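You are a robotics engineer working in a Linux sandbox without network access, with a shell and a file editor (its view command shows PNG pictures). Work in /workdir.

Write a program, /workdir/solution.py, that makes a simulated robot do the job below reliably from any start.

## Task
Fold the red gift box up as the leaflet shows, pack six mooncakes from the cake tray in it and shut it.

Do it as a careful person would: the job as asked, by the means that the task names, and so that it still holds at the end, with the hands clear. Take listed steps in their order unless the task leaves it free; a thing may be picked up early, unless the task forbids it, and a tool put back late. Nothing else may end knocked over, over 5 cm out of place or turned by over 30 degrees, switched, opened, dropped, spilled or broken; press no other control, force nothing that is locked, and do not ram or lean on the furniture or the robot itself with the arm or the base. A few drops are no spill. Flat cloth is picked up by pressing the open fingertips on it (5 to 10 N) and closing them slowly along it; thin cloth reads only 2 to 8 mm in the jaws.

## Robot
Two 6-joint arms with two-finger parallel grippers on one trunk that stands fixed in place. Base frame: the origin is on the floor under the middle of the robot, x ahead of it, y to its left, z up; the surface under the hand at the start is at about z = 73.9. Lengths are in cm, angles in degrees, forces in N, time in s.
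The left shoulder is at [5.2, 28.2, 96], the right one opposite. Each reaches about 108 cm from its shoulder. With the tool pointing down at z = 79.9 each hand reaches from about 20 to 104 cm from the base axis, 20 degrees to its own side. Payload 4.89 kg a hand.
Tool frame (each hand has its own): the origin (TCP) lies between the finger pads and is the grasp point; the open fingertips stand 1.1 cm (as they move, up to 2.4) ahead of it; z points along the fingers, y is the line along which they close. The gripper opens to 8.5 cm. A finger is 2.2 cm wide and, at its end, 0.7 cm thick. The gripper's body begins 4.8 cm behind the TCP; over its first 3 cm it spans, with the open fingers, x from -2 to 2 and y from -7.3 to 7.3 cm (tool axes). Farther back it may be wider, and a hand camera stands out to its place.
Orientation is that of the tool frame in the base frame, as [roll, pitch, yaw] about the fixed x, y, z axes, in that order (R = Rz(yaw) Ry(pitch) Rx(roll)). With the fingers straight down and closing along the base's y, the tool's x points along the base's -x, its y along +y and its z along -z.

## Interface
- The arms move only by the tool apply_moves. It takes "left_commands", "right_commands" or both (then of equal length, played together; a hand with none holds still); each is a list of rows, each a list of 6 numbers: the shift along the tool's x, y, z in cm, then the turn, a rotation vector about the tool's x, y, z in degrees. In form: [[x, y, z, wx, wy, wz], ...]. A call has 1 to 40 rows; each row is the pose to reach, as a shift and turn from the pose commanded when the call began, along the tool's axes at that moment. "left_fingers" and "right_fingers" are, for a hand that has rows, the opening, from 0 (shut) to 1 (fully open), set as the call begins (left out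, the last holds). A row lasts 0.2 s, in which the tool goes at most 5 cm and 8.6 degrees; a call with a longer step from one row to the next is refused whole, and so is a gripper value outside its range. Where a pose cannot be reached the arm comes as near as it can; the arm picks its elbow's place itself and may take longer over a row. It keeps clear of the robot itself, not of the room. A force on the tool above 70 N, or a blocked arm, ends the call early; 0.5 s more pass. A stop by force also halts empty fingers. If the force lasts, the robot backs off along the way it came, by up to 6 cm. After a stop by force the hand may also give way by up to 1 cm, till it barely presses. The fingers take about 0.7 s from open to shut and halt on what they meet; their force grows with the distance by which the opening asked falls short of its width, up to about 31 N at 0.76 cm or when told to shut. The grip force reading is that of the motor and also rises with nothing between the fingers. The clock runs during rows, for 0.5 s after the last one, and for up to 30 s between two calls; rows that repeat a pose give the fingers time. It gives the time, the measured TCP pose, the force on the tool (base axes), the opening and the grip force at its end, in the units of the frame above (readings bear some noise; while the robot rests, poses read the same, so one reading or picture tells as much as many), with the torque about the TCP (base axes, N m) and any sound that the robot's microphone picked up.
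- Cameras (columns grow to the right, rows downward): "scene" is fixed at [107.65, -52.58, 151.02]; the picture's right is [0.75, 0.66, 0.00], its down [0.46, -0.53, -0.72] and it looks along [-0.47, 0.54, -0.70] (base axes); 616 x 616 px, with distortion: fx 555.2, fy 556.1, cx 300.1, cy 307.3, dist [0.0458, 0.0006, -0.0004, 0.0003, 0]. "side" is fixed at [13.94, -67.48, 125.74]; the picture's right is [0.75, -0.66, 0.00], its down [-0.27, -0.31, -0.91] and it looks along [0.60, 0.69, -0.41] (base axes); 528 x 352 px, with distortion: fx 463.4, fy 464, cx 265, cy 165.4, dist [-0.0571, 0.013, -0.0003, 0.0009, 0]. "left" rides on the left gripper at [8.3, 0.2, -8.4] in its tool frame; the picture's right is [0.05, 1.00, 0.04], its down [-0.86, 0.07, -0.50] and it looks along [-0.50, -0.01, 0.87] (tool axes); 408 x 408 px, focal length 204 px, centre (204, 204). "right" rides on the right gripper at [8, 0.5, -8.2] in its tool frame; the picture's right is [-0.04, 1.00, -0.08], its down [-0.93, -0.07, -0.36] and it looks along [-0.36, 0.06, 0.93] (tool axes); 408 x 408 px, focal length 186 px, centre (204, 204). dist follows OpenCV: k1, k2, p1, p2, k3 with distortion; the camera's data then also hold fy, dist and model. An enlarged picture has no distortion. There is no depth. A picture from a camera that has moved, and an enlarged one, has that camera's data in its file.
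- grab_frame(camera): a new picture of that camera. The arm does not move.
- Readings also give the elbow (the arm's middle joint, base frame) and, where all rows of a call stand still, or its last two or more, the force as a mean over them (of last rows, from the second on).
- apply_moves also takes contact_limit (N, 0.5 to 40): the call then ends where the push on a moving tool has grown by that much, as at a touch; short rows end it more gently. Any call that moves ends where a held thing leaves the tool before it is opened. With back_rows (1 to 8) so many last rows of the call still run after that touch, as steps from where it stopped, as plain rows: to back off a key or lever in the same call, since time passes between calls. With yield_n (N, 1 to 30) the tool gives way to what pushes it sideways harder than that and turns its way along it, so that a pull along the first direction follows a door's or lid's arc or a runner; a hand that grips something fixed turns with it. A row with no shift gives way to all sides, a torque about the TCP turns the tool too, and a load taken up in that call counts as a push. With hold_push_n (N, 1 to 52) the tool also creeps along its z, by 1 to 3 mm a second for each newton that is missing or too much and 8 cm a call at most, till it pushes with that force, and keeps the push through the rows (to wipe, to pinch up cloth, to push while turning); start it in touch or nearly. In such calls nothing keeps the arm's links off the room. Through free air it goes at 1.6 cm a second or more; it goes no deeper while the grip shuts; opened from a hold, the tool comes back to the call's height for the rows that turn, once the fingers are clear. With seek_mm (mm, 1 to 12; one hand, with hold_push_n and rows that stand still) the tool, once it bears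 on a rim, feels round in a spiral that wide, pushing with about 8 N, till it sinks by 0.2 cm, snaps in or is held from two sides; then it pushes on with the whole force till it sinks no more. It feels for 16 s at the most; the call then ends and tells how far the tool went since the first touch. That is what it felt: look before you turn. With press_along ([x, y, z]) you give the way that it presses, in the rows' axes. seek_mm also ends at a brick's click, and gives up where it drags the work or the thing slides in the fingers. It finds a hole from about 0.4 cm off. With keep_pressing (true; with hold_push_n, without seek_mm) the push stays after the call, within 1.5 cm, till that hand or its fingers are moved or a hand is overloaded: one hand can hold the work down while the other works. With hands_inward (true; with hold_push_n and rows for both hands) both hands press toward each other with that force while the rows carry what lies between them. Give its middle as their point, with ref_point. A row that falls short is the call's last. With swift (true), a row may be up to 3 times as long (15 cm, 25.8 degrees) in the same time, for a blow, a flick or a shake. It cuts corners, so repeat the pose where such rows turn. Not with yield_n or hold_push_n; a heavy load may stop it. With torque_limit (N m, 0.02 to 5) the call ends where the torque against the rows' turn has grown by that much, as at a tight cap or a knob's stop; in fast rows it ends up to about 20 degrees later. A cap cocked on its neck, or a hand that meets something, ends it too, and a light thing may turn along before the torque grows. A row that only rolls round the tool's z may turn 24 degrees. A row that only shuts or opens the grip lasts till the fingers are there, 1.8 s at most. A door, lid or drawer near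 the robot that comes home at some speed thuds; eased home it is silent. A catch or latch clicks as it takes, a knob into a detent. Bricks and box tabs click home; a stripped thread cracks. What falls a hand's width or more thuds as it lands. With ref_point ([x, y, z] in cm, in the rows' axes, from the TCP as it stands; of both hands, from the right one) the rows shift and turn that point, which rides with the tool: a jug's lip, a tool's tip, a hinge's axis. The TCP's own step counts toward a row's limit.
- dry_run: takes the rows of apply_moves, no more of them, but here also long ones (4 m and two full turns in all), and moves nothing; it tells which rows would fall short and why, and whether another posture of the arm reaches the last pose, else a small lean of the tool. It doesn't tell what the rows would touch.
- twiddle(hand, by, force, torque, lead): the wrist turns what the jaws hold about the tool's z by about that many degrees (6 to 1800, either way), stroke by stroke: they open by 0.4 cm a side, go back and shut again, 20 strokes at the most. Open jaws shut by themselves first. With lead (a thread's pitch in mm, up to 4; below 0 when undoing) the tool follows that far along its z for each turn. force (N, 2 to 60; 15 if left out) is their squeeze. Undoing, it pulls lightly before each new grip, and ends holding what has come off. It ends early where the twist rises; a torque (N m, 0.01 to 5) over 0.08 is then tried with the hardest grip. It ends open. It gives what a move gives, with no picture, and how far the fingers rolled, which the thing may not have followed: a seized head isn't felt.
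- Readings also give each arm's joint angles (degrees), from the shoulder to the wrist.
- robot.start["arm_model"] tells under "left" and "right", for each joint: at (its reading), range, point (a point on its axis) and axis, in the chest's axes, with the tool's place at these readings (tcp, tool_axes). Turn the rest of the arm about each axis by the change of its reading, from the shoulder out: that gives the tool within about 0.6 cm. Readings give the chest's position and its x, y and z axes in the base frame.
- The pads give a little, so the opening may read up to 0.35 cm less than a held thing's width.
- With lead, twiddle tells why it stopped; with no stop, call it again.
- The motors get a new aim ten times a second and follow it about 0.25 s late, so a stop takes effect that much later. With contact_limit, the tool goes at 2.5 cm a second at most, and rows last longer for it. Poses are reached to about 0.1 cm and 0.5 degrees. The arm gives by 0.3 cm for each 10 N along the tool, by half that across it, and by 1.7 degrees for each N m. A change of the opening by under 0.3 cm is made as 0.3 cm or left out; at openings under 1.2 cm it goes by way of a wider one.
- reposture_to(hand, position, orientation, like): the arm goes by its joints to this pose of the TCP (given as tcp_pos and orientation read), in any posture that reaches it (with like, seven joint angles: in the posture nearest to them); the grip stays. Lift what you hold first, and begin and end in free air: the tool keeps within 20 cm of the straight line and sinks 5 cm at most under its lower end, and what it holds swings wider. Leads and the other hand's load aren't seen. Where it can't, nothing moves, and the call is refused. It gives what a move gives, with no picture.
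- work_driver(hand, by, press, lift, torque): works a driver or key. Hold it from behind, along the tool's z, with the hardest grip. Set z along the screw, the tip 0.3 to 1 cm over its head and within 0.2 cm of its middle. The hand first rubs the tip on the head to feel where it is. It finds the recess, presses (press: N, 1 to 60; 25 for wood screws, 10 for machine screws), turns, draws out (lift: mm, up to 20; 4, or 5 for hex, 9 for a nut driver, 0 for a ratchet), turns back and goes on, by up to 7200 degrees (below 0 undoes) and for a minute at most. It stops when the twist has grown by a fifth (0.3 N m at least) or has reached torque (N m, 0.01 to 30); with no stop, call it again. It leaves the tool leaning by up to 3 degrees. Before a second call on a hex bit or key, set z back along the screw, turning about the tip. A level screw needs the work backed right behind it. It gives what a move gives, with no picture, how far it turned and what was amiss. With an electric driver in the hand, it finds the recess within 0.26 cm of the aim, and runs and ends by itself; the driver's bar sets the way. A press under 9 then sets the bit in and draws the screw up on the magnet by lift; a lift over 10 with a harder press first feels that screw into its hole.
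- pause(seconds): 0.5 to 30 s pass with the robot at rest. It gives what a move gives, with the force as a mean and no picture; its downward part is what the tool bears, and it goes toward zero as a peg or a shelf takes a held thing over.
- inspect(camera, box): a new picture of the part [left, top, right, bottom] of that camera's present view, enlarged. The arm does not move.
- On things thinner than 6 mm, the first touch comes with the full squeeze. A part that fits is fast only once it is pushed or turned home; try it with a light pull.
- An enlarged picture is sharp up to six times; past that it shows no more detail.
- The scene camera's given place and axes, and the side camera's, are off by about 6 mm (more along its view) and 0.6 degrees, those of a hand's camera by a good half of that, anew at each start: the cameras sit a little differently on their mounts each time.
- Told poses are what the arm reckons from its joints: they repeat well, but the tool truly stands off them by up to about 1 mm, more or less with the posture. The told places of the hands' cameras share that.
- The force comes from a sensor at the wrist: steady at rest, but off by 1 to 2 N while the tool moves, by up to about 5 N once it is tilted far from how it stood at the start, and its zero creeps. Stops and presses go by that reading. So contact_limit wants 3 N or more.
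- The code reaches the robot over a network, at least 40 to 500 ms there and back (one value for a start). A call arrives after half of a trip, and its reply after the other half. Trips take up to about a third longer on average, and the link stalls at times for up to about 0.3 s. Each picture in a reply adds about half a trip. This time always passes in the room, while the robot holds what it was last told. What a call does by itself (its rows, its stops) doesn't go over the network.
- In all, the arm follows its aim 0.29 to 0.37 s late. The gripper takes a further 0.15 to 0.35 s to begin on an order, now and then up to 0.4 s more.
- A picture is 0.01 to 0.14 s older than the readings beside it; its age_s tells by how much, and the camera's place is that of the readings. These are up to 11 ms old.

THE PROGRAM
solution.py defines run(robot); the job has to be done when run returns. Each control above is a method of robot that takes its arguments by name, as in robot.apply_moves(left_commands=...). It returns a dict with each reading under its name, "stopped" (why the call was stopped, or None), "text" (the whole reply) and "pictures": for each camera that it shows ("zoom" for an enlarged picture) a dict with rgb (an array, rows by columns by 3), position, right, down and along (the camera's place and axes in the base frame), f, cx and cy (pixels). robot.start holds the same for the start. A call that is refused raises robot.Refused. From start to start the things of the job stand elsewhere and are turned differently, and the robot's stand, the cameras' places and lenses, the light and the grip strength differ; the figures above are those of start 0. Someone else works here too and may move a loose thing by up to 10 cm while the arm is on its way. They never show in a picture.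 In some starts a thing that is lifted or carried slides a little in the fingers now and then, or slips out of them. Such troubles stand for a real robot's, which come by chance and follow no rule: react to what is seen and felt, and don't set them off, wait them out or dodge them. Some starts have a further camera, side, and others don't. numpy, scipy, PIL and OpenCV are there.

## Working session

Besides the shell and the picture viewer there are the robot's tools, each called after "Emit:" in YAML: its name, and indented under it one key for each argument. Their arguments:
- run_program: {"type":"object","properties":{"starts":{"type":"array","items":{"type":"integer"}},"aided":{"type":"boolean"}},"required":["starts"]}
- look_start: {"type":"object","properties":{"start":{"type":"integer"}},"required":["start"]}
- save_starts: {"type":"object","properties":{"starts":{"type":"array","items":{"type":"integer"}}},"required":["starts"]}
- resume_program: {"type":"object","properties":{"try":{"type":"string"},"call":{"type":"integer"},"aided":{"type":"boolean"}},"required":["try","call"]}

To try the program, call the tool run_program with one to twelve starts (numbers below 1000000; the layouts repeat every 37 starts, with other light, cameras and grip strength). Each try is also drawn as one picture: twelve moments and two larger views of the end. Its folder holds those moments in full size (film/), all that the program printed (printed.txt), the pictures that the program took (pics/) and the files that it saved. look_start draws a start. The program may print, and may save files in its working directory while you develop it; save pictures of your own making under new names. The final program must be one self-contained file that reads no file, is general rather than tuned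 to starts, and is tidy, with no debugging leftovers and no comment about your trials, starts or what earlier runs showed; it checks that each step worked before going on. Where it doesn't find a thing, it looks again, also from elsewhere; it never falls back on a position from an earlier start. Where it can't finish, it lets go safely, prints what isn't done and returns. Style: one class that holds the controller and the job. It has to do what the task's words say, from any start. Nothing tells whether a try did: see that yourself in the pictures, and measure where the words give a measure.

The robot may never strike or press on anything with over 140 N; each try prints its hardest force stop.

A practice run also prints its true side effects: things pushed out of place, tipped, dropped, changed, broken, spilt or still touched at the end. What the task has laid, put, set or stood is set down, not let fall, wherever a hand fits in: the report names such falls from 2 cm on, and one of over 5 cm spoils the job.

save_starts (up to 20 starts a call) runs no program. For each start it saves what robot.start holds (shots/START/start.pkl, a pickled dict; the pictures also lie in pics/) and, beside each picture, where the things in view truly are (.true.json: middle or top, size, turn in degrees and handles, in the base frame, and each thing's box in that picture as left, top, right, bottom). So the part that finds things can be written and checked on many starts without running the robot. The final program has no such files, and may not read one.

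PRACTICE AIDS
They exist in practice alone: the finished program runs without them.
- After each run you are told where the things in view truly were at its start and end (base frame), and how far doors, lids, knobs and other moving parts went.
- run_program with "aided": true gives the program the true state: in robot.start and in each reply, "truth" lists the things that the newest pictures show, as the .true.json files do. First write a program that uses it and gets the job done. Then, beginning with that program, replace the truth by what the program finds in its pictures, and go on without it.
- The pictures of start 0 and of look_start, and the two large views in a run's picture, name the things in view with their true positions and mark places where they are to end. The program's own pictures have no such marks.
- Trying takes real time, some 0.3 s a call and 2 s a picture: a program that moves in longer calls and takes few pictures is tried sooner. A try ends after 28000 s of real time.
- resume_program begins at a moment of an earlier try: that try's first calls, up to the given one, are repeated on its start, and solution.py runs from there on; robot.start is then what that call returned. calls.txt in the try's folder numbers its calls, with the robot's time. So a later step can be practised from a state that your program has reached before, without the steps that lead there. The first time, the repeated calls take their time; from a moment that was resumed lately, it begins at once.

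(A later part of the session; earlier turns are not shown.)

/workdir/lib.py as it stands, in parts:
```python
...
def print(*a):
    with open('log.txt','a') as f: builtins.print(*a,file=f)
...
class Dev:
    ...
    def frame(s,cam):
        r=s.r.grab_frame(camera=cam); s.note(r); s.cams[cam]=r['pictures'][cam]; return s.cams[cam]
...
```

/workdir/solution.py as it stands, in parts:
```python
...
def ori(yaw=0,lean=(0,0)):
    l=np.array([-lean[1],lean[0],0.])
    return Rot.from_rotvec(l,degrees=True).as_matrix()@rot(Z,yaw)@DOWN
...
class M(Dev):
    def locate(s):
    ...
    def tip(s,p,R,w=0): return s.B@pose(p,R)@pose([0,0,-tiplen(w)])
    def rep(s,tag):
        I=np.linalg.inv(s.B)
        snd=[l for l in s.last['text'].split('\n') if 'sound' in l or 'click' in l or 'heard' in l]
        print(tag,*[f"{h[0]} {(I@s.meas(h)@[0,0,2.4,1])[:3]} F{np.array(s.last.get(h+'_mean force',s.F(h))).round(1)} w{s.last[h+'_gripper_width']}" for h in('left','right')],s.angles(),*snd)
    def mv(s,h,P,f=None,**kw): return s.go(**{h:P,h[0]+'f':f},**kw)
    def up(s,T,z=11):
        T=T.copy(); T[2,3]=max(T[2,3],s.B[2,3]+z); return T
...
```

View /workdir/v/m.png

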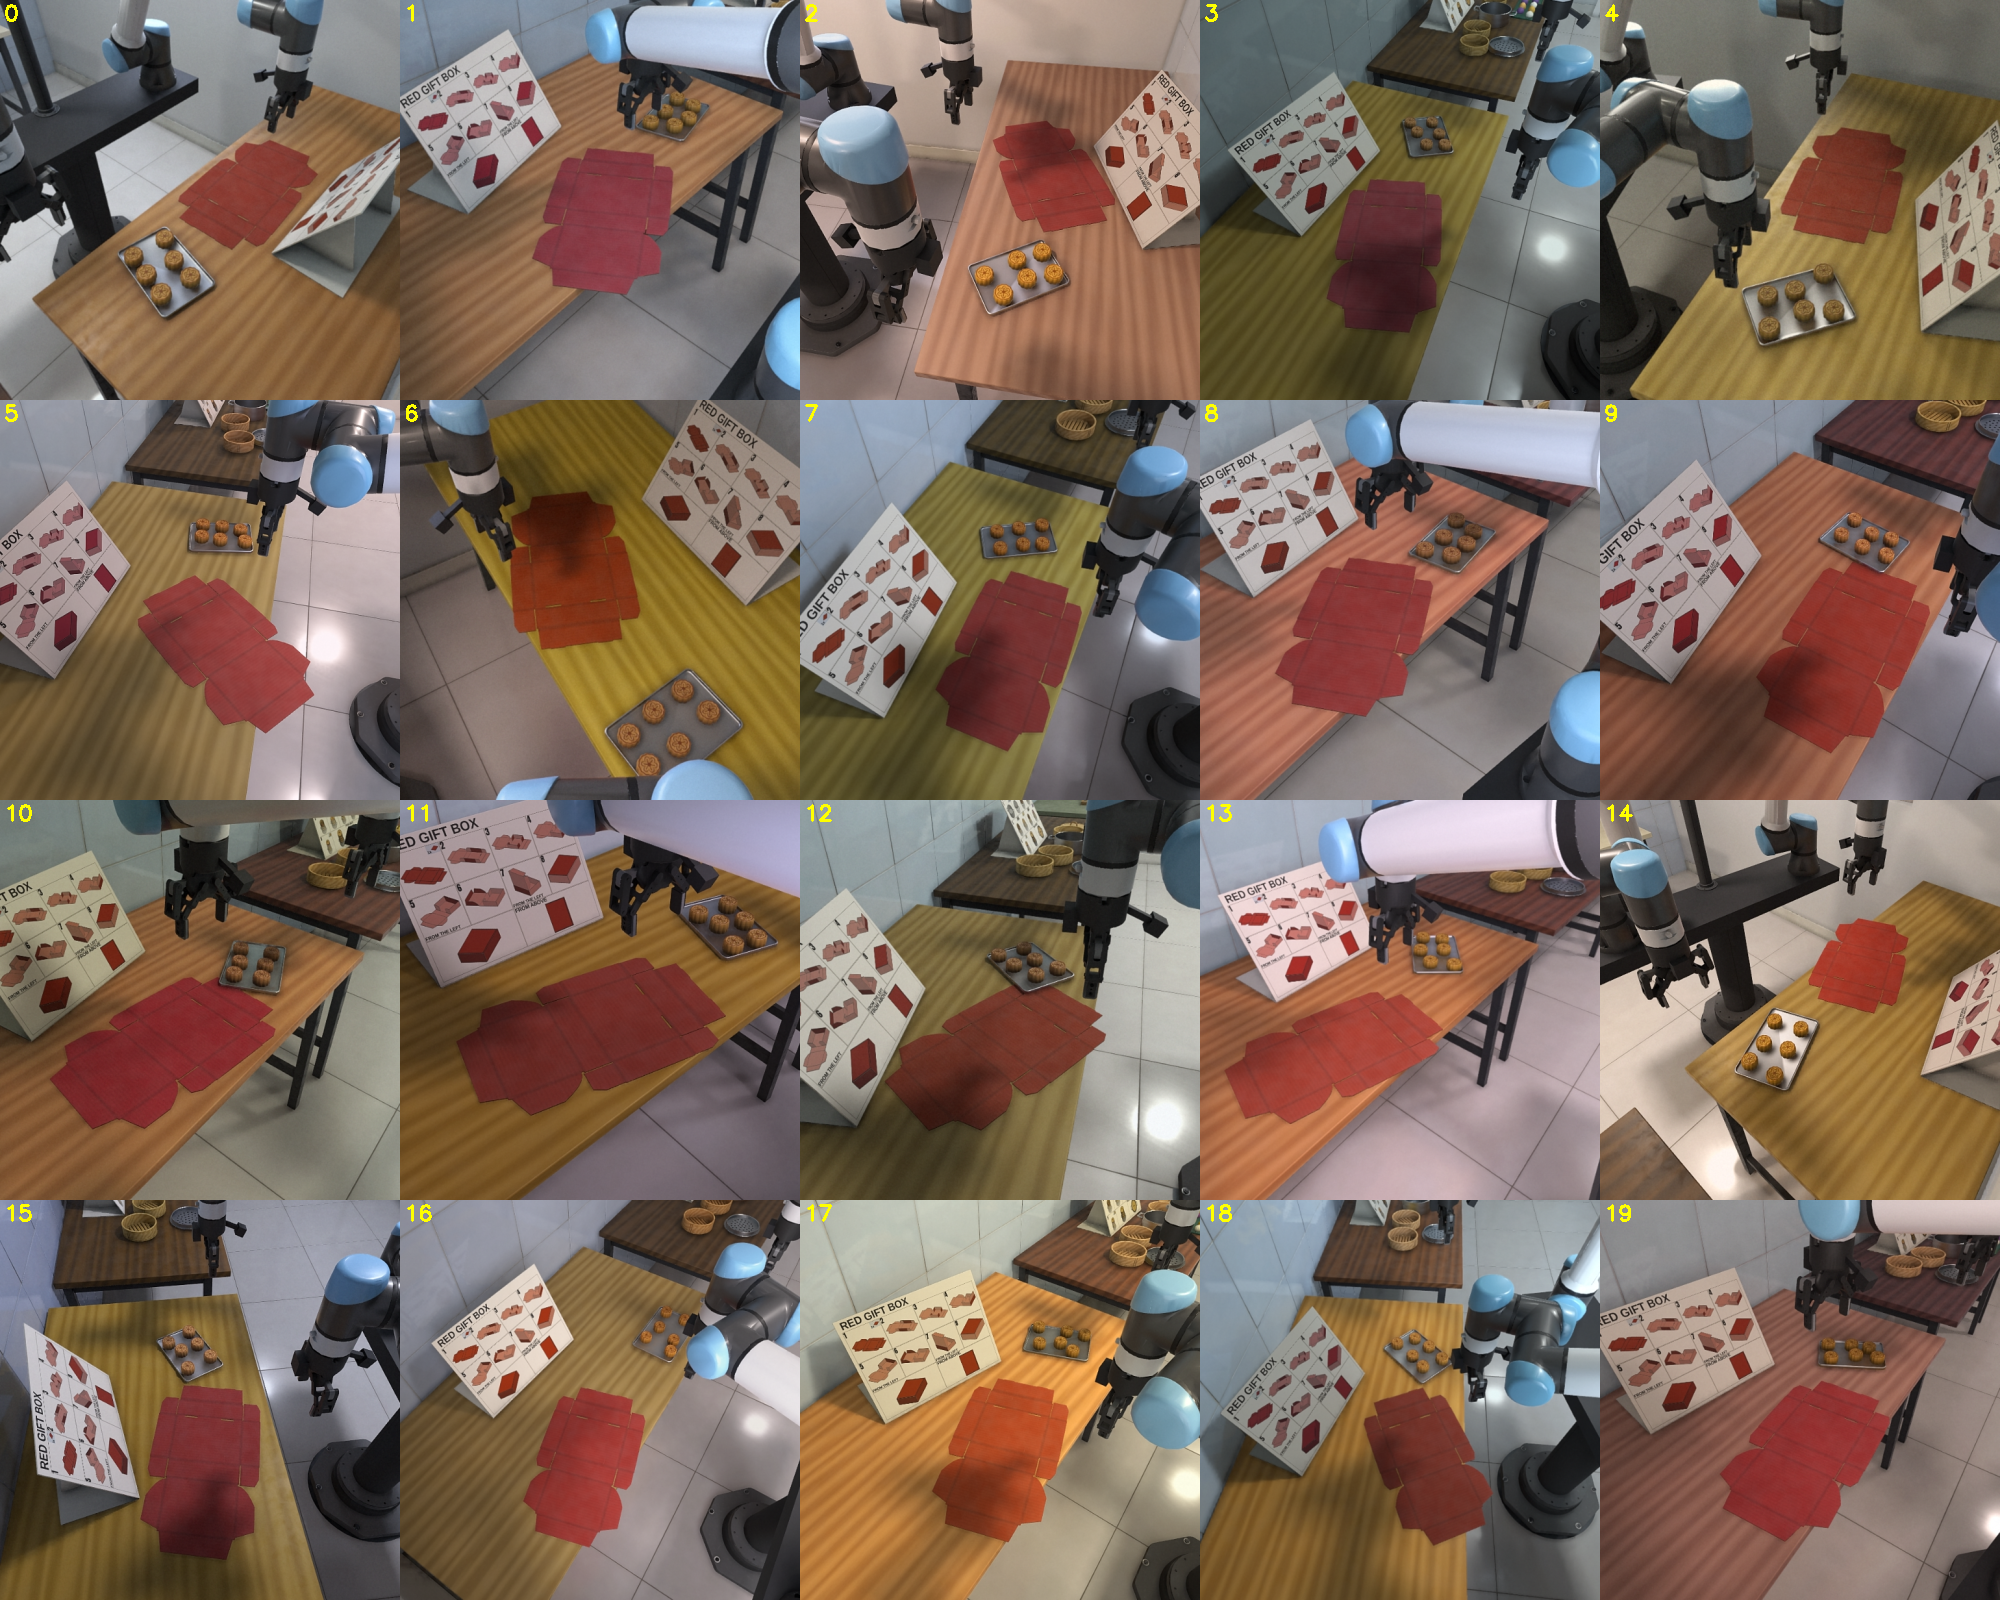

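View /workdir/v/leaf.png

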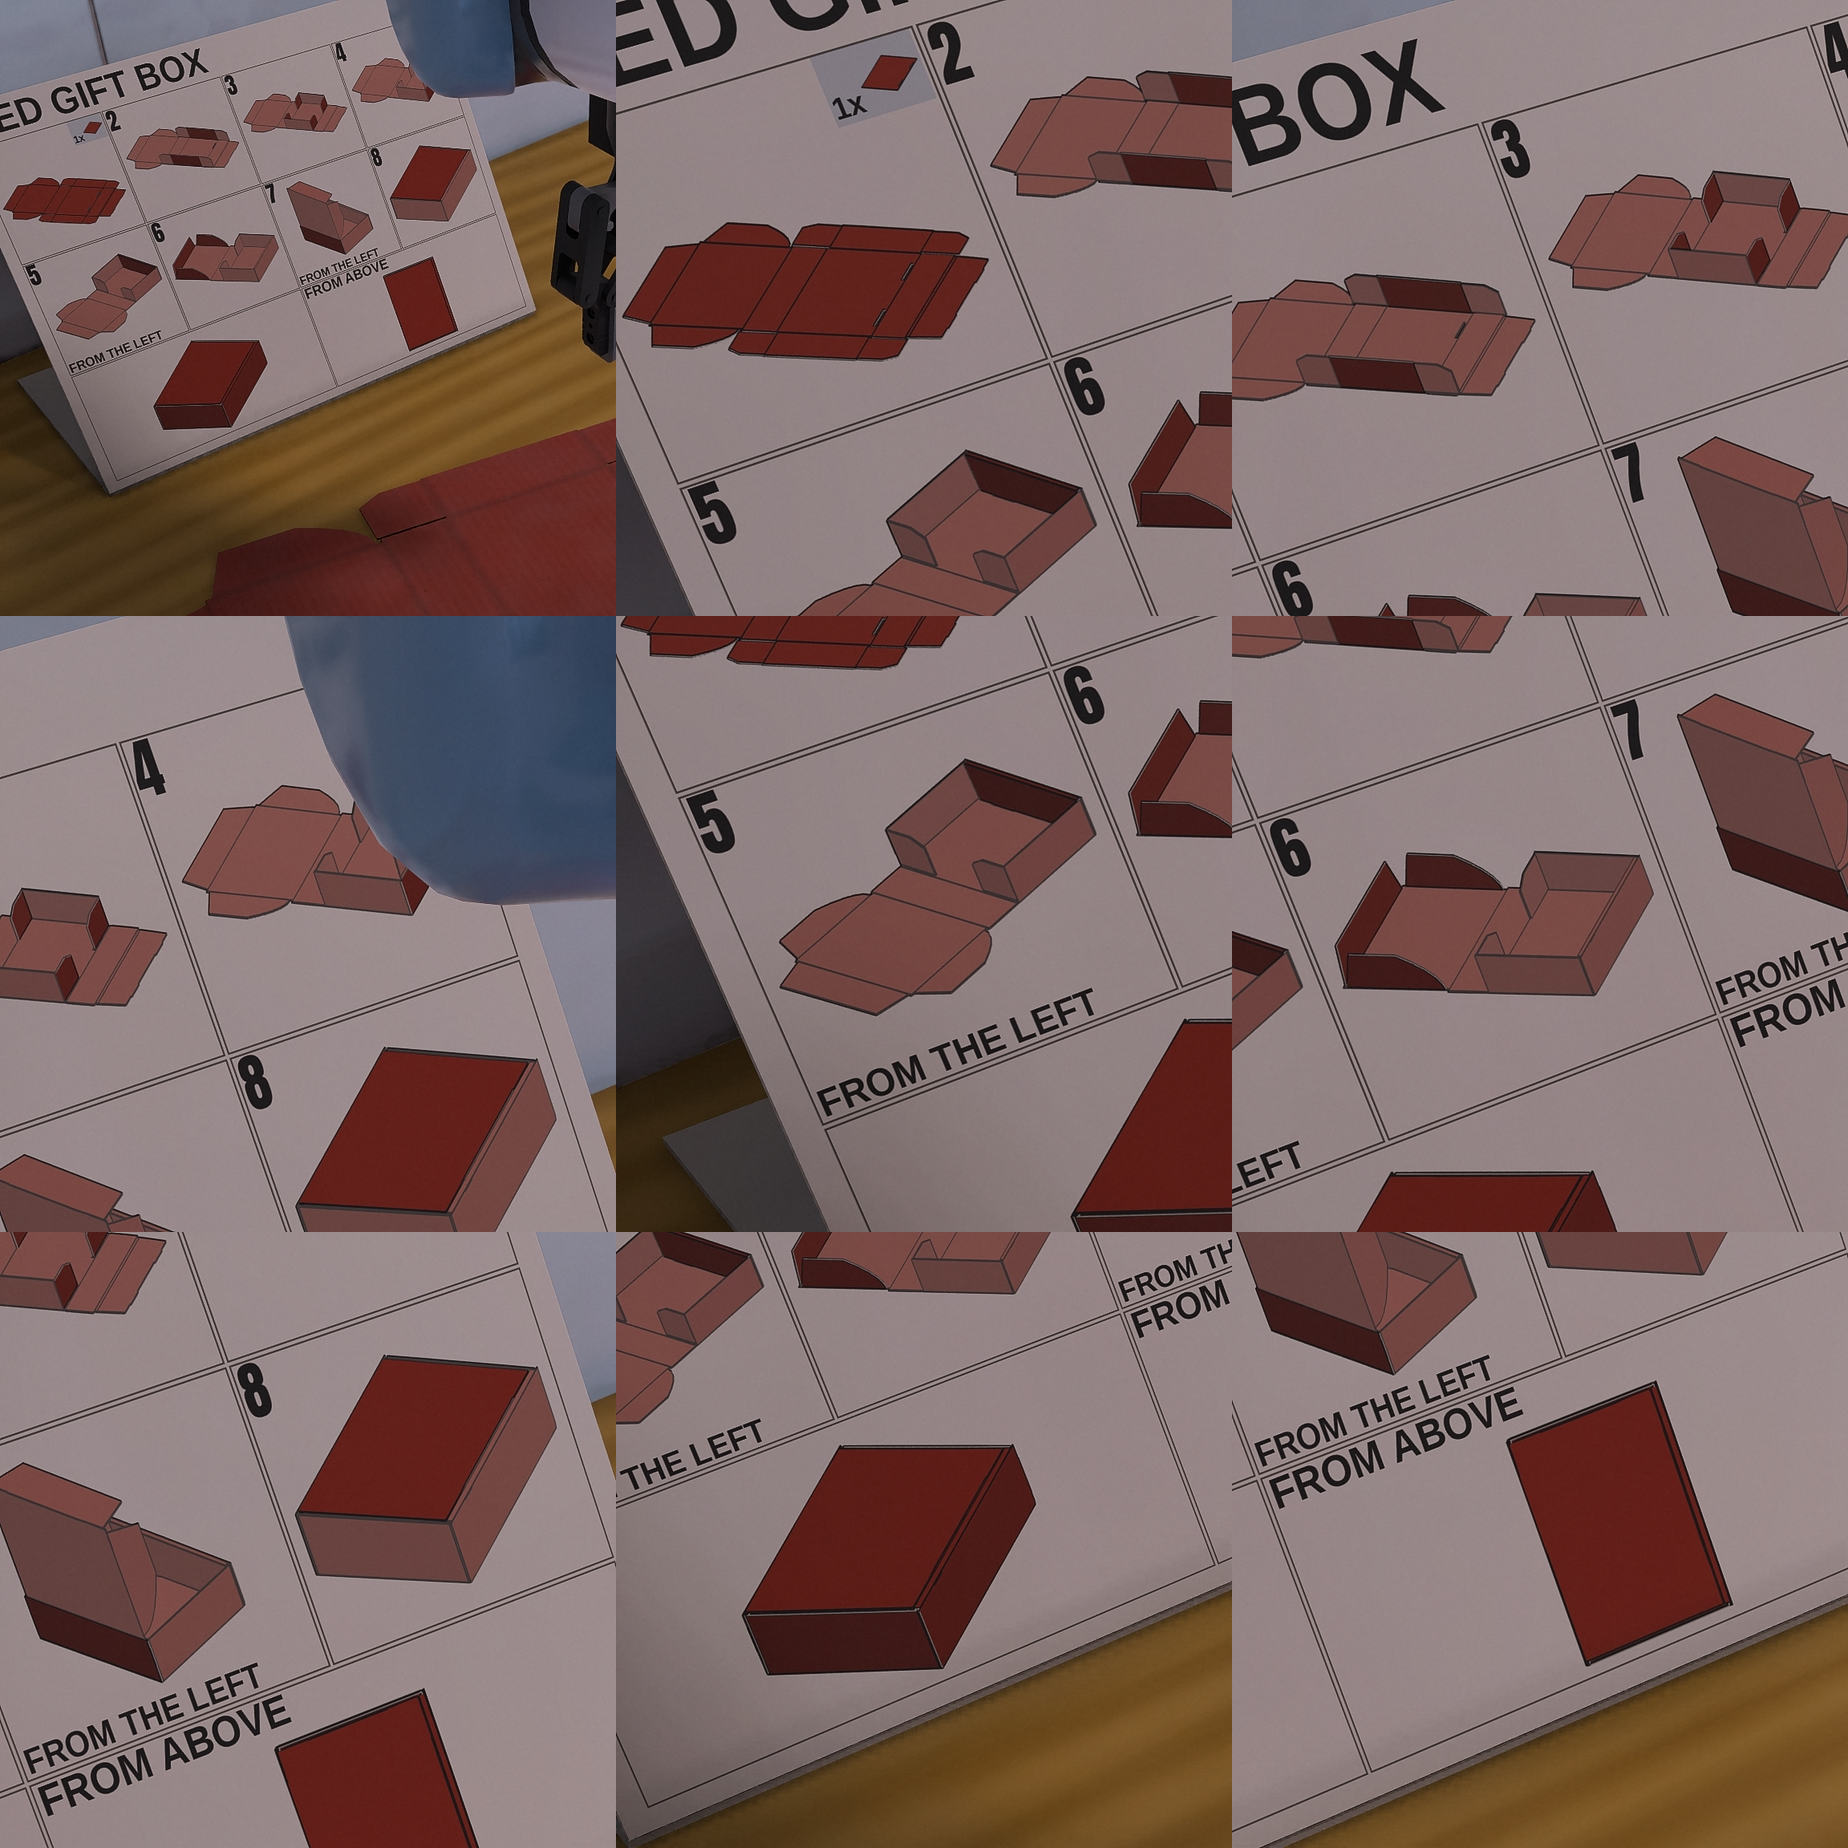

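View /workdir/v/top.png

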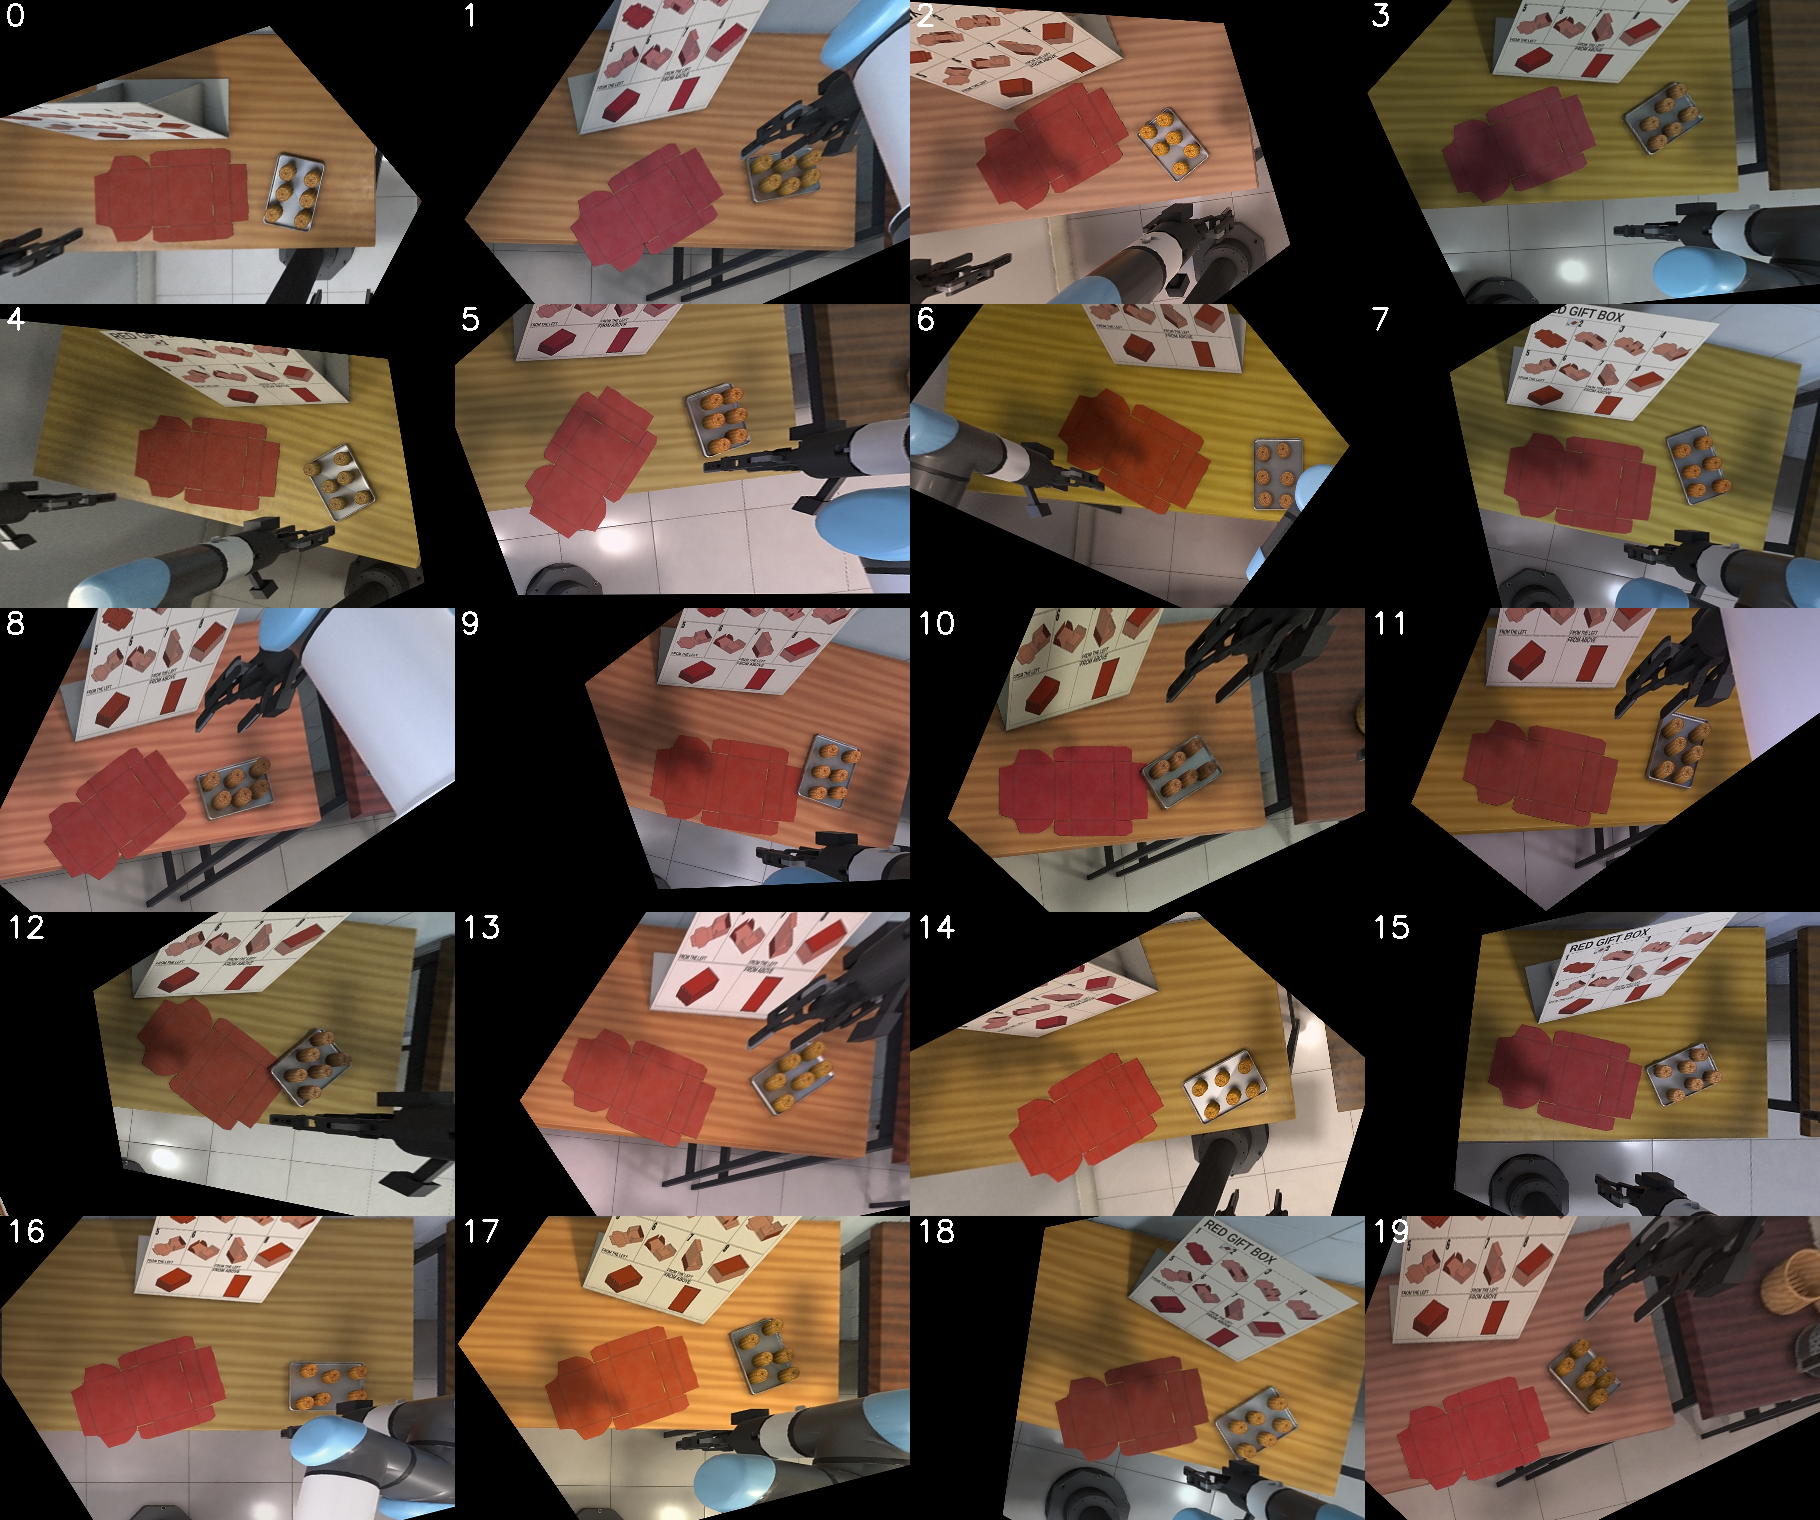

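```bash
cd /workdir && cat > old/e8.py <<'E'
def run(robot):
    s=M(robot); s.locate(); s.B[2,3]=s.T['red gift box']['centre'][2]-.07
    t0=time.time()
    w=7.5
    at=lambda x,y,z,yaw:s.tip([x,y,z],ori(yaw),w)
    s.mv('left',[s.up(at(0,0,1,0),15),at(0,0,1,0)],f=w); s.mv('left',at(0,0,-.15,0),v=.5,hold=2); s.rep('press')
    s.mv('left',at(0,6,-.15,0),v=1,hold=2); s.frame('scene'); s.rep('drag')
    s.mv('left',at(0,6,-.15,-20),w=3,hold=2); s.frame('scene'); s.rep('twist')
    s.mv('left',at(0,12,-.15,-10),v=1,w=3,hold=2); s.frame('scene'); s.rep('both')
    s.mv('left',at(0,12,8,-10)); s.frame('scene'); s.rep('up')
    print(t0,time.time())
E
cat old/lib.py old/e8.py > solution.py
```

```text
(no output)
```

Emit:
run_program:
  starts: [8,14,17]
  aided: true

```text
start 8: the program crashed; ended at 0 s after 0 calls; force stops 0; side effects: none; picture: runs/025_start8/film.png
truly, at the start (base frame, cm): red gift box middle [66.8, 36.0, 73.8], turned 38.0 degrees; mooncake middle [74.1, 3.1, 75.4], turned 17.0 degrees; red gift box inside top [66.8, 36.1, 73.9], turned 38.0 degrees; mooncake middle [70.8, -5.1, 75.4], turned 92.0 degrees; mooncake middle [66.9, 7.2, 75.4], turned 125.0 degrees; mooncake middle [77.7, -5.4, 75.4], turned 113.0 degrees; mooncake middle [73.2, 11.0, 75.4], turned -46.0 degrees; mooncake middle [67.9, 0.6, 75.4], turned 102.0 degrees; cake tray middle [71.6, 1.7, 74.2], turned -164.0 degrees; red gift box left back ear middle [51.2, 36.2, 73.8], turned to 0.0 degrees (shut 90.0, open 0.0); red gift box back wall middle [60.8, 43.8, 73.8], turned to -0.0 degrees (shut 90.0, open 0.0); red gift box left side middle [57.2, 28.5, 73.8], turned to 0.0 degrees (shut 90.0, open 0.0); red gift box left lid wing middle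 [45.9, 44.6, 73.8], turned to 0.0 degrees (shut 90.0, open 0.0); red gift box lid middle [55.0, 51.2, 73.8], turned to -0.0 degrees (shut 90.0, open 0.0); red gift box left front ear middle [63.3, 20.7, 73.8], turned to -0.0 degrees (shut 90.0, open 0.0); red gift box front wall middle [72.9, 28.3, 73.8], turned to -0.0 degrees (shut 90.0, open 0.0)
truly, at the end (base frame, cm): red gift box middle [66.8, 36.0, 73.8], turned 38.0 degrees; mooncake middle [74.1, 3.1, 75.4], turned 17.0 degrees; red gift box inside top [66.8, 36.1, 73.9], turned 38.0 degrees; mooncake middle [70.8, -5.1, 75.4], turned 92.0 degrees; mooncake middle [66.9, 7.2, 75.4], turned 125.0 degrees; mooncake middle [77.7, -5.4, 75.4], turned 113.0 degrees; mooncake middle [73.2, 11.0, 75.4], turned -46.0 degrees; mooncake middle [67.9, 0.6, 75.4], turned 102.0 degrees; cake tray middle [71.6, 1.7, 74.2], turned -164.0 degrees; red gift box left back ear middle [51.2, 36.2, 73.8], turned to 0.0 degrees (shut 90.0, open 0.0); red gift box back wall middle [60.8, 43.8, 73.8], turned to -0.0 degrees (shut 90.0, open 0.0); red gift box left side middle [57.2, 28.5, 73.8], turned to 0.0 degrees (shut 90.0, open 0.0); red gift box left lid wing middle [45.9, 44.6, 73.8], turned to 0.0 degrees (shut 90.0, open 0.0); red gift box lid middle [55.0, 51.2, 73.8], turned to -0.0 degrees (shut 90.0, open 0.0); red gift box left front ear middle [63.3, 20.7, 73.8], turned to -0.0 degrees (shut 90.0, open 0.0); red gift box front wall middle [72.9, 28.3, 73.8], turned to -0.0 degrees (shut 90.0, open 0.0)
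truly, parts that move: red gift box left back ear turns from 90 (shut) to 0 (open) degrees: 0 at the start, 0 to 0 on the way, 0 at the end; red gift box back wall turns from 90 (shut) to 0 (open) degrees: -0 at the start, -0 to -0 on the way, -0 at the end; red gift box left side turns from 90 (shut) to 0 (open) degrees: 0 at the start, 0 to 0 on the way, 0 at the end; red gift box left lid wing turns from 90 (shut) to 0 (open) degrees: 0 at the start, 0 to 0 on the way, 0 at the end; red gift box lid turns from 90 (shut) to 0 (open) degrees: -0 at the start, -0 to -0 on the way, -0 at the end; red gift box left front ear turns from 90 (shut) to 0 (open) degrees: -0 at the start, -0 to -0 on the way, -0 at the end; red gift box front wall turns from 90 (shut) to 0 (open) degrees: -0 at the start, -0 to -0 on the way, -0 at the end
Traceback (most recent call last):
  File "solution.py", line 102, in run
    s=M(robot); s.locate(); s.B[2,3]=s.T['red gift box']['centre'][2]-.07
      ^
NameError: name 'M' is not defined

start 14: the program crashed; ended at 0 s after 0 calls; force stops 0; side effects: none; picture: runs/025_start14/film.png
truly, at the start (base frame, cm): red gift box middle [66.0, 16.1, 73.4], turned 30.0 degrees; mooncake middle [66.7, -20.6, 75.0], turned -56.0 degrees; red gift box inside top [65.9, 16.2, 73.5], turned 30.0 degrees; mooncake middle [73.8, -16.6, 75.0], turned 80.0 degrees; mooncake middle [80.9, -31.2, 75.0], turned -43.0 degrees; mooncake middle [71.0, -27.5, 75.0], turned -104.0 degrees; mooncake middle [73.2, -33.6, 75.0], turned 118.0 degrees; mooncake middle [76.9, -23.8, 75.0], turned 37.0 degrees; red gift box back wall middle [61.2, 24.6, 73.4], turned to -0.0 degrees (shut 90.0, open 0.0); red gift box left side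 middle [55.4, 10.0, 73.4], turned to 0.0 degrees (shut 90.0, open 0.0); red gift box left back ear middle [50.6, 18.5, 73.4], turned to 0.0 degrees (shut 90.0, open 0.0); cake tray middle [73.5, -24.3, 73.8], turned 28.0 degrees; red gift box front wall middle [70.8, 7.5, 73.4], turned to -0.0 degrees (shut 90.0, open 0.0); red gift box lid middle [56.5, 32.8, 73.4], turned to 0.0 degrees (shut 90.0, open 0.0); red gift box right side middle [76.6, 22.1, 73.4], turned to -0.0 degrees (shut 90.0, open 0.0); red gift box left front ear middle [60.3, 1.5, 73.4], turned to -0.0 degrees (shut 90.0, open 0.0)
truly, at the end (base frame, cm): red gift box middle [66.0, 16.1, 73.4], turned 30.0 degrees; mooncake middle [66.7, -20.6, 75.0], turned -56.0 degrees; red gift box inside top [65.9, 16.2, 73.5], turned 30.0 degrees; mooncake middle [73.8, -16.6, 75.0], turned 80.0 degrees; mooncake middle [80.9, -31.2, 75.0], turned -43.0 degrees; mooncake middle [71.0, -27.5, 75.0], turned -104.0 degrees; mooncake middle [73.2, -33.6, 75.0], turned 118.0 degrees; mooncake middle [76.9, -23.8, 75.0], turned 37.0 degrees; red gift box back wall middle [61.2, 24.6, 73.4], turned to -0.0 degrees (shut 90.0, open 0.0); red gift box left side middle [55.4, 10.0, 73.4], turned to 0.0 degrees (shut 90.0, open 0.0); red gift box left back ear middle [50.6, 18.5, 73.4], turned to 0.0 degrees (shut 90.0, open 0.0); cake tray middle [73.5, -24.3, 73.8], turned 28.0 degrees; red gift box front wall middle [70.8, 7.5, 73.4], turned to -0.0 degrees (shut 90.0, open 0.0); red gift box lid middle [56.5, 32.8, 73.4], turned to 0.0 degrees (shut 90.0, open 0.0); red gift box right side middle [76.6, 22.1, 73.4], turned to -0.0 degrees (shut 90.0, open 0.0); red gift box left front ear middle [60.3, 1.5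, 73.4], turned to -0.0 degrees (shut 90.0, open 0.0)
truly, parts that move: red gift box back wall turns from 90 (shut) to 0 (open) degrees: -0 at the start, -0 to -0 on the way, -0 at the end; red gift box left side turns from 90 (shut) to 0 (open) degrees: 0 at the start, 0 to 0 on the way, 0 at the end; red gift box left back ear turns from 90 (shut) to 0 (open) degrees: 0 at the start, 0 to 0 on the way, 0 at the end; red gift box front wall turns from 90 (shut) to 0 (open) degrees: -0 at the start, -0 to -0 on the way, -0 at the end; red gift box lid turns from 90 (shut) to 0 (open) degrees: 0 at the start, 0 to 0 on the way, 0 at the end; red gift box right side turns from 90 (shut) to 0 (open) degrees: -0 at the start, -0 to -0 on the way, -0 at the end; red gift box left front ear turns from 90 (shut) to 0 (open) degrees: -0 at the start, -0 to -0 on the way, -0 at the end
Traceback (most recent call last):
  File "solution.py", line 102, in run
    s=M(robot); s.locate(); s.B[2,3]=s.T['red gift box']['centre'][2]-.07
      ^
NameError: name 'M' is not defined

start 17: the program crashed; ended at 0 s after 0 calls; force stops 0; side effects: none; picture: runs/025_start17/film.png
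truly, at the start (base frame, cm): red gift box middle [77.1, 18.6, 75.0], turned 19.0 degrees; mooncake middle [82.7, -20.5, 76.6], turned -81.0 degrees; red gift box inside top [77.0, 18.7, 75.1], turned 19.0 degrees; mooncake middle [88.5, -16.0, 76.6], turned -1.0 degrees; mooncake middle [93.2, -23.8, 76.6], turned 174.0 degrees; mooncake middle [77.3, -19.0, 76.6], turned 31.0 degrees; mooncake middle [77.8, -29.0, 76.6], turned 48.0 degrees; mooncake middle [83.8, -27.2, 76.6], turned -88.0 degrees; red gift box left back ear middle [62.4, 24.0, 75.0], turned to 0.0 degrees (shut 90.0, open 0.0); red gift box left side middle [65.5, 14.7, 75.0], turned to 0.0 degrees (shut 90.0, open 0.0); red gift box left lid wing middle [60.1, 33.6, 75.0], turned to 0.0 degrees (shut 90.0, open 0.0); red gift box left front ear middle [68.7, 5.4, 75.0], turned to -0.0 degrees (shut 90.0, open 0.0); red gift box back wall middle [73.9, 27.9, 75.0], turned to -0.0 degrees (shut 90.0, open 0.0); red gift box lid middle [70.9, 36.9, 75.0], turned to -0.0 degrees (shut 90.0, open 0.0); cake tray middle [84.2, -21.8, 75.4], turned -70.0 degrees; red gift box lid flap middle [68.0, 45.5, 75.0], turned to 0.0 degrees (shut 90.0, open 0.0)
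truly, at the end (base frame, cm): red gift box middle [77.1, 18.6, 75.0], turned 19.0 degrees; mooncake middle [82.7, -20.5, 76.6], turned -81.0 degrees; red gift box inside top [77.0, 18.7, 75.1], turned 19.0 degrees; mooncake middle [88.5, -16.0, 76.6], turned -1.0 degrees; mooncake middle [93.2, -23.8, 76.6], turned 174.0 degrees; mooncake middle [77.3, -19.0, 76.6], turned 31.0 degrees; mooncake middle [77.8, -29.0, 76.6], turned 48.0 degrees; mooncake middle [83.8, -27.2, 76.6], turned -88.0 degrees; red gift box left back ear middle [62.4, 24.0, 75.0], turned to 0.0 degrees (shut 90.0, open 0.0); red gift box left side middle [65.5, 14.7, 75.0], turned to 0.0 degrees (shut 90.0, open 0.0); red gift box left lid wing middle [60.1, 33.6, 75.0], turned to 0.0 degrees (shut 90.0, open 0.0); red gift box left front ear middle [68.7, 5.4, 75.0], turned to -0.0 degrees (shut 90.0, open 0.0); red gift box back wall middle [73.9, 27.9, 75.0], turned to -0.0 degrees (shut 90.0, open 0.0); red gift box lid middle [70.9, 36.9, 75.0], turned to -0.0 degrees (shut 90.0, open 0.0); cake tray middle [84.2, -21.8, 75.4], turned -70.0 degrees; red gift box lid flap middle [68.0, 45.5, 75.0], turned to 0.0 degrees (shut 90.0, open 0.0)
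truly, parts that move: red gift box left back ear turns from 90 (shut) to 0 (open) degrees: 0 at the start, 0 to 0 on the way, 0 at the end; red gift box left side turns from 90 (shut) to 0 (open) degrees: 0 at the start, 0 to 0 on the way, 0 at the end; red gift box left lid wing turns from 90 (shut) to 0 (open) degrees: 0 at the start, 0 to 0 on the way, 0 at the end; red gift box left front ear turns from 90 (shut) to 0 (open) degrees: -0 at the start, -0 to -0 on the way, -0 at the end; red gift box back wall turns from 90 (shut) to 0 (open) degrees: -0 at the start, -0 to -0 on the way, -0 at the end; red gift box lid turns from 90 (shut) to 0 (open) degrees: -0 at the start, -0 to -0 on the way, -0 at the end; red gift box lid flap turns from 90 (shut) to 0 (open) degrees: 0 at the start, 0 to 0 on the way, 0 at the end
Traceback (most recent call last):
  File "solution.py", line 102, in run
    s=M(robot); s.locate(); s.B[2,3]=s.T['red gift box']['centre'][2]-.07
      ^
NameError: name 'M' is not defined
```

```bash
cd /workdir; for r in $(ls -d runs/* | tail -3); do echo $r; sed -E 's/ r \[.*w8\.[0-9]+//' $r/log.txt | cut -c1-200; done
```

```text
runs/025_start14
runs/025_start17
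runs/025_start8sed: can't read runs/025_start14/log.txt: No such file or directory
sed: can't read runs/025_start17/log.txt: No such file or directory
sed: can't read runs/025_start8/log.txt: No such file or directory
```

```bash
cd /workdir && sed -i '/^def run/,$d' old/e4.py && cat old/lib.py old/e4.py > solution.py && echo >> solution.py && cat old/e8.py >> solution.py && python -c "import solution; print(solution.M)"
```

```text
<class 'solution.M'>
```

Emit:
run_program:
  starts: [14,17]
  aided: true

```text
start 14: the program ran to its end; ended at 14 s after 11 calls; force stops 0; side effects: none; picture: runs/026_start14/film.png
truly, at the start (base frame, cm): red gift box middle [66.0, 16.1, 73.4], turned 30.0 degrees; mooncake middle [66.7, -20.6, 75.0], turned -56.0 degrees; red gift box inside top [65.9, 16.2, 73.5], turned 30.0 degrees; mooncake middle [73.8, -16.6, 75.0], turned 80.0 degrees; mooncake middle [80.9, -31.2, 75.0], turned -43.0 degrees; mooncake middle [71.0, -27.5, 75.0], turned -104.0 degrees; mooncake middle [73.2, -33.6, 75.0], turned 118.0 degrees; mooncake middle [76.9, -23.8, 75.0], turned 37.0 degrees; red gift box back wall middle [61.2, 24.6, 73.4], turned to -0.0 degrees (shut 90.0, open 0.0); red gift box left side middle [55.4, 10.0, 73.4], turned to 0.0 degrees (shut 90.0, open 0.0); red gift box left back ear middle [50.6, 18.5, 73.4], turned to 0.0 degrees (shut 90.0, open 0.0); cake tray middle [73.5, -24.3, 73.8], turned 28.0 degrees; red gift box front wall middle [70.8, 7.5, 73.4], turned to -0.0 degrees (shut 90.0, open 0.0); red gift box lid middle [56.5, 32.8, 73.4], turned to 0.0 degrees (shut 90.0, open 0.0); red gift box right side middle [76.6, 22.1, 73.4], turned to -0.0 degrees (shut 90.0, open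 0.0); red gift box left front ear middle [60.3, 1.5, 73.4], turned to -0.0 degrees (shut 90.0, open 0.0)
truly, at the end (base frame, cm): red gift box middle [62.1, 23.3, 73.4], turned 34.0 degrees; mooncake middle [66.7, -20.6, 75.0], turned -56.0 degrees; red gift box inside top [62.0, 23.4, 73.5], turned 34.0 degrees; mooncake middle [73.8, -16.6, 75.0], turned 80.0 degrees; mooncake middle [80.9, -31.2, 75.0], turned -43.0 degrees; mooncake middle [71.0, -27.5, 75.0], turned -104.0 degrees; mooncake middle [73.2, -33.6, 75.0], turned 118.0 degrees; mooncake middle [76.9, -23.8, 75.0], turned 37.0 degrees; red gift box back wall middle [56.6, 31.5, 73.4], turned to 0.0 degrees (shut 90.0, open 0.0); red gift box right side middle [72.2, 30.2, 73.4], turned to 0.0 degrees (shut 90.0, open 0.0); red gift box left side middle [52.0, 16.5, 73.4], turned to 0.0 degrees (shut 90.0, open 0.0); red gift box right back ear middle [66.7, 38.2, 73.4], turned to 0.0 degrees (shut 90.0, open 0.0); red gift box left back ear middle [46.5, 24.6, 73.4], turned to 0.0 degrees (shut 90.0, open 0.0); red gift box front wall middle [67.6, 15.2, 73.4], turned to 0.0 degrees (shut 90.0, open 0.0); red gift box lid middle [51.3, 39.3, 73.4], turned to -0.0 degrees (shut 90.0, open 0.0); red gift box wall top middle [69.2, 12.8, 73.4], turned to 0.0 degrees (shut 90.0, open 0.0)
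truly, parts that move: red gift box back wall turns from 90 (shut) to 0 (open) degrees: -0 at the start, -0 to -0 on the way, 0 at the end; red gift box left side turns from 90 (shut) to 0 (open) degrees: 0 at the start, 0 to 0 on the way, 0 at the end; red gift box left back ear turns from 90 (shut) to 0 (open) degrees: 0 at the start, 0 to 0 on the way, 0 at the end; red gift box front wall turns from 90 (shut) to 0 (open) degrees: -0 at the start, -0 to -0 on the way, 0 at the end; red gift box lid turns from 90 (shut) to 0 (open) degrees: 0 at the start, 0 to 0 on the way, -0 at the end; red gift box right side turns from 90 (shut) to 0 (open) degrees: -0 at the start, -0 to -0 on the way, 0 at the end; red gift box left front ear turns from 90 (shut) to 0 (open) degrees: -0 at the start, -0 to -0 on the way, 0 at the end; red gift box wall top turns from 90 (shut) to 0 (open) degrees: -0 at the start, -0 to -0 on the way, 0 at the end

start 17: the program ran to its end; ended at 13 s after 11 calls; force stops 0; side effects: none; picture: runs/026_start17/film.png
truly, at the start (base frame, cm): red gift box middle [77.1, 18.6, 75.0], turned 19.0 degrees; mooncake middle [82.7, -20.5, 76.6], turned -81.0 degrees; red gift box inside top [77.0, 18.7, 75.1], turned 19.0 degrees; mooncake middle [88.5, -16.0, 76.6], turned -1.0 degrees; mooncake middle [93.2, -23.8, 76.6], turned 174.0 degrees; mooncake middle [77.3, -19.0, 76.6], turned 31.0 degrees; mooncake middle [77.8, -29.0, 76.6], turned 48.0 degrees; mooncake middle [83.8, -27.2, 76.6], turned -88.0 degrees; red gift box left back ear middle [62.4, 24.0, 75.0], turned to 0.0 degrees (shut 90.0, open 0.0); red gift box left side middle [65.5, 14.7, 75.0], turned to 0.0 degrees (shut 90.0, open 0.0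); red gift box left lid wing middle [60.1, 33.6, 75.0], turned to 0.0 degrees (shut 90.0, open 0.0); red gift box left front ear middle [68.7, 5.4, 75.0], turned to -0.0 degrees (shut 90.0, open 0.0); red gift box back wall middle [73.9, 27.9, 75.0], turned to -0.0 degrees (shut 90.0, open 0.0); red gift box lid middle [70.9, 36.9, 75.0], turned to -0.0 degrees (shut 90.0, open 0.0); cake tray middle [84.2, -21.8, 75.4], turned -70.0 degrees; red gift box lid flap middle [68.0, 45.5, 75.0], turned to 0.0 degrees (shut 90.0, open 0.0)
truly, at the end (base frame, cm): red gift box middle [75.5, 24.2, 75.0], turned 22.0 degrees; mooncake middle [82.7, -20.5, 76.6], turned -81.0 degrees; red gift box inside top [75.5, 24.3, 75.1], turned 22.0 degrees; mooncake middle [88.5, -16.0, 76.6], turned -1.0 degrees; mooncake middle [93.2, -23.8, 76.6], turned 174.0 degrees; mooncake middle [77.3, -19.0, 76.6], turned 31.0 degrees; mooncake middle [77.8, -29.0, 76.6], turned 48.0 degrees; mooncake middle [83.8, -27.2, 76.6], turned -88.0 degrees; red gift box back wall middle [71.8, 33.3, 75.0], turned to -0.0 degrees (shut 90.0, open 0.0); red gift box right back ear middle [83.1, 37.9, 75.0], turned to 0.0 degrees (shut 90.0, open 0.0); red gift box left back ear middle [60.6, 28.6, 75.0], turned to 0.0 degrees (shut 90.0, open 0.0); red gift box lid middle [68.3, 42.1, 75.0], turned to 0.0 degrees (shut 90.0, open 0.0); red gift box right side middle [86.9, 28.9, 75.0], turned to 0.0 degrees (shut 90.0, open 0.0); red gift box left side middle [64.2, 19.6, 75.0], turned to 0.0 degrees (shut 90.0, open 0.0); red gift box front wall middle [79.3, 15.1, 75.0], turned to 0.0 degrees (shut 90.0, open 0.0); red gift box right lid wing middle [78.5, 46.7, 75.0], turned to 0.0 degrees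 (shut 90.0, open 0.0)
truly, parts that move: red gift box left back ear turns from 90 (shut) to 0 (open) degrees: 0 at the start, 0 to 0 on the way, 0 at the end; red gift box left side turns from 90 (shut) to 0 (open) degrees: 0 at the start, 0 to 0 on the way, 0 at the end; red gift box left lid wing turns from 90 (shut) to 0 (open) degrees: 0 at the start, 0 to 0 on the way, 0 at the end; red gift box left front ear turns from 90 (shut) to 0 (open) degrees: -0 at the start, -0 to -0 on the way, -0 at the end; red gift box back wall turns from 90 (shut) to 0 (open) degrees: -0 at the start, -0 to -0 on the way, -0 at the end; red gift box lid turns from 90 (shut) to 0 (open) degrees: -0 at the start, -0 to -0 on the way, 0 at the end; red gift box lid flap turns from 90 (shut) to 0 (open) degrees: 0 at the start, 0 to 0 on the way, 0 at the end; red gift box front wall turns from 90 (shut) to 0 (open) degrees: -0 at the start, -0 to -0 on the way, 0 at the end
```

```bash
cd /workdir; for r in $(ls -d runs/* | tail -2); do echo $r; sed -E 's/ r \[.*w8\.[0-9]+//' $r/log.txt | cut -c1-200; done
```

```text
runs/026_start14
locate (66.02+16.06j) 29.8 box [66.0, 16.1, 73.4] 30.0 0 
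press l [-0.05 -0.02 -0.81] F[-2.2 -0.1  5.7] w7.6 box [66.0, 16.1, 73.4] 30.0 0 
drag l [-0.05  5.89 -0.82] F[ 1.4 -2.3  6.7] w7.6 box [63.9, 19.8, 73.4] 29.0 0 
twist l [ 0.05  5.95 -0.81] F[-0.4 -0.3  7.4] w7.6 box [63.8, 19.8, 73.4] 29.0 0 
both l [ 0.01 11.88 -0.81] F[ 1.3 -2.3  6.3] w7.6 box [62.1, 23.3, 73.4] 34.0 0 
up l [-0.04 12.05  7.08] F[0.2 0.1 0.4] w7.53 box [62.1, 23.3, 73.4] 34.0 0 
1799060367.4672234 1799060388.63836
runs/026_start17
locate (77.1+18.61j) 18.5 box [77.1, 18.6, 75.0] 19.0 0 
press l [ 0.03  0.04 -0.91] F[-0.3  0.2  3.3] w7.56 box [77.1, 18.6, 75.0] 19.0 0 
drag l [ 0.03  6.05 -0.92] F[ 0.3 -1.4  3.2] w7.56 box [76.3, 20.9, 75.0] 18.0 0 
twist l [ 0.05  6.1  -0.93] F[-0.4 -0.9  5.2] w7.56 box [76.4, 21.0, 75.0] 18.0 0 
both l [ 0.01 12.03 -0.92] F[ 0.4 -1.6  3.6] w7.56 box [75.6, 24.2, 75.0] 22.0 0 
up l [-0.   12.07  7.06] F[ 0.  -0.1 -0.2] w7.52 box [75.5, 24.2, 75.0] 22.0 0 
1799060366.550357 1799060387.9504395
```

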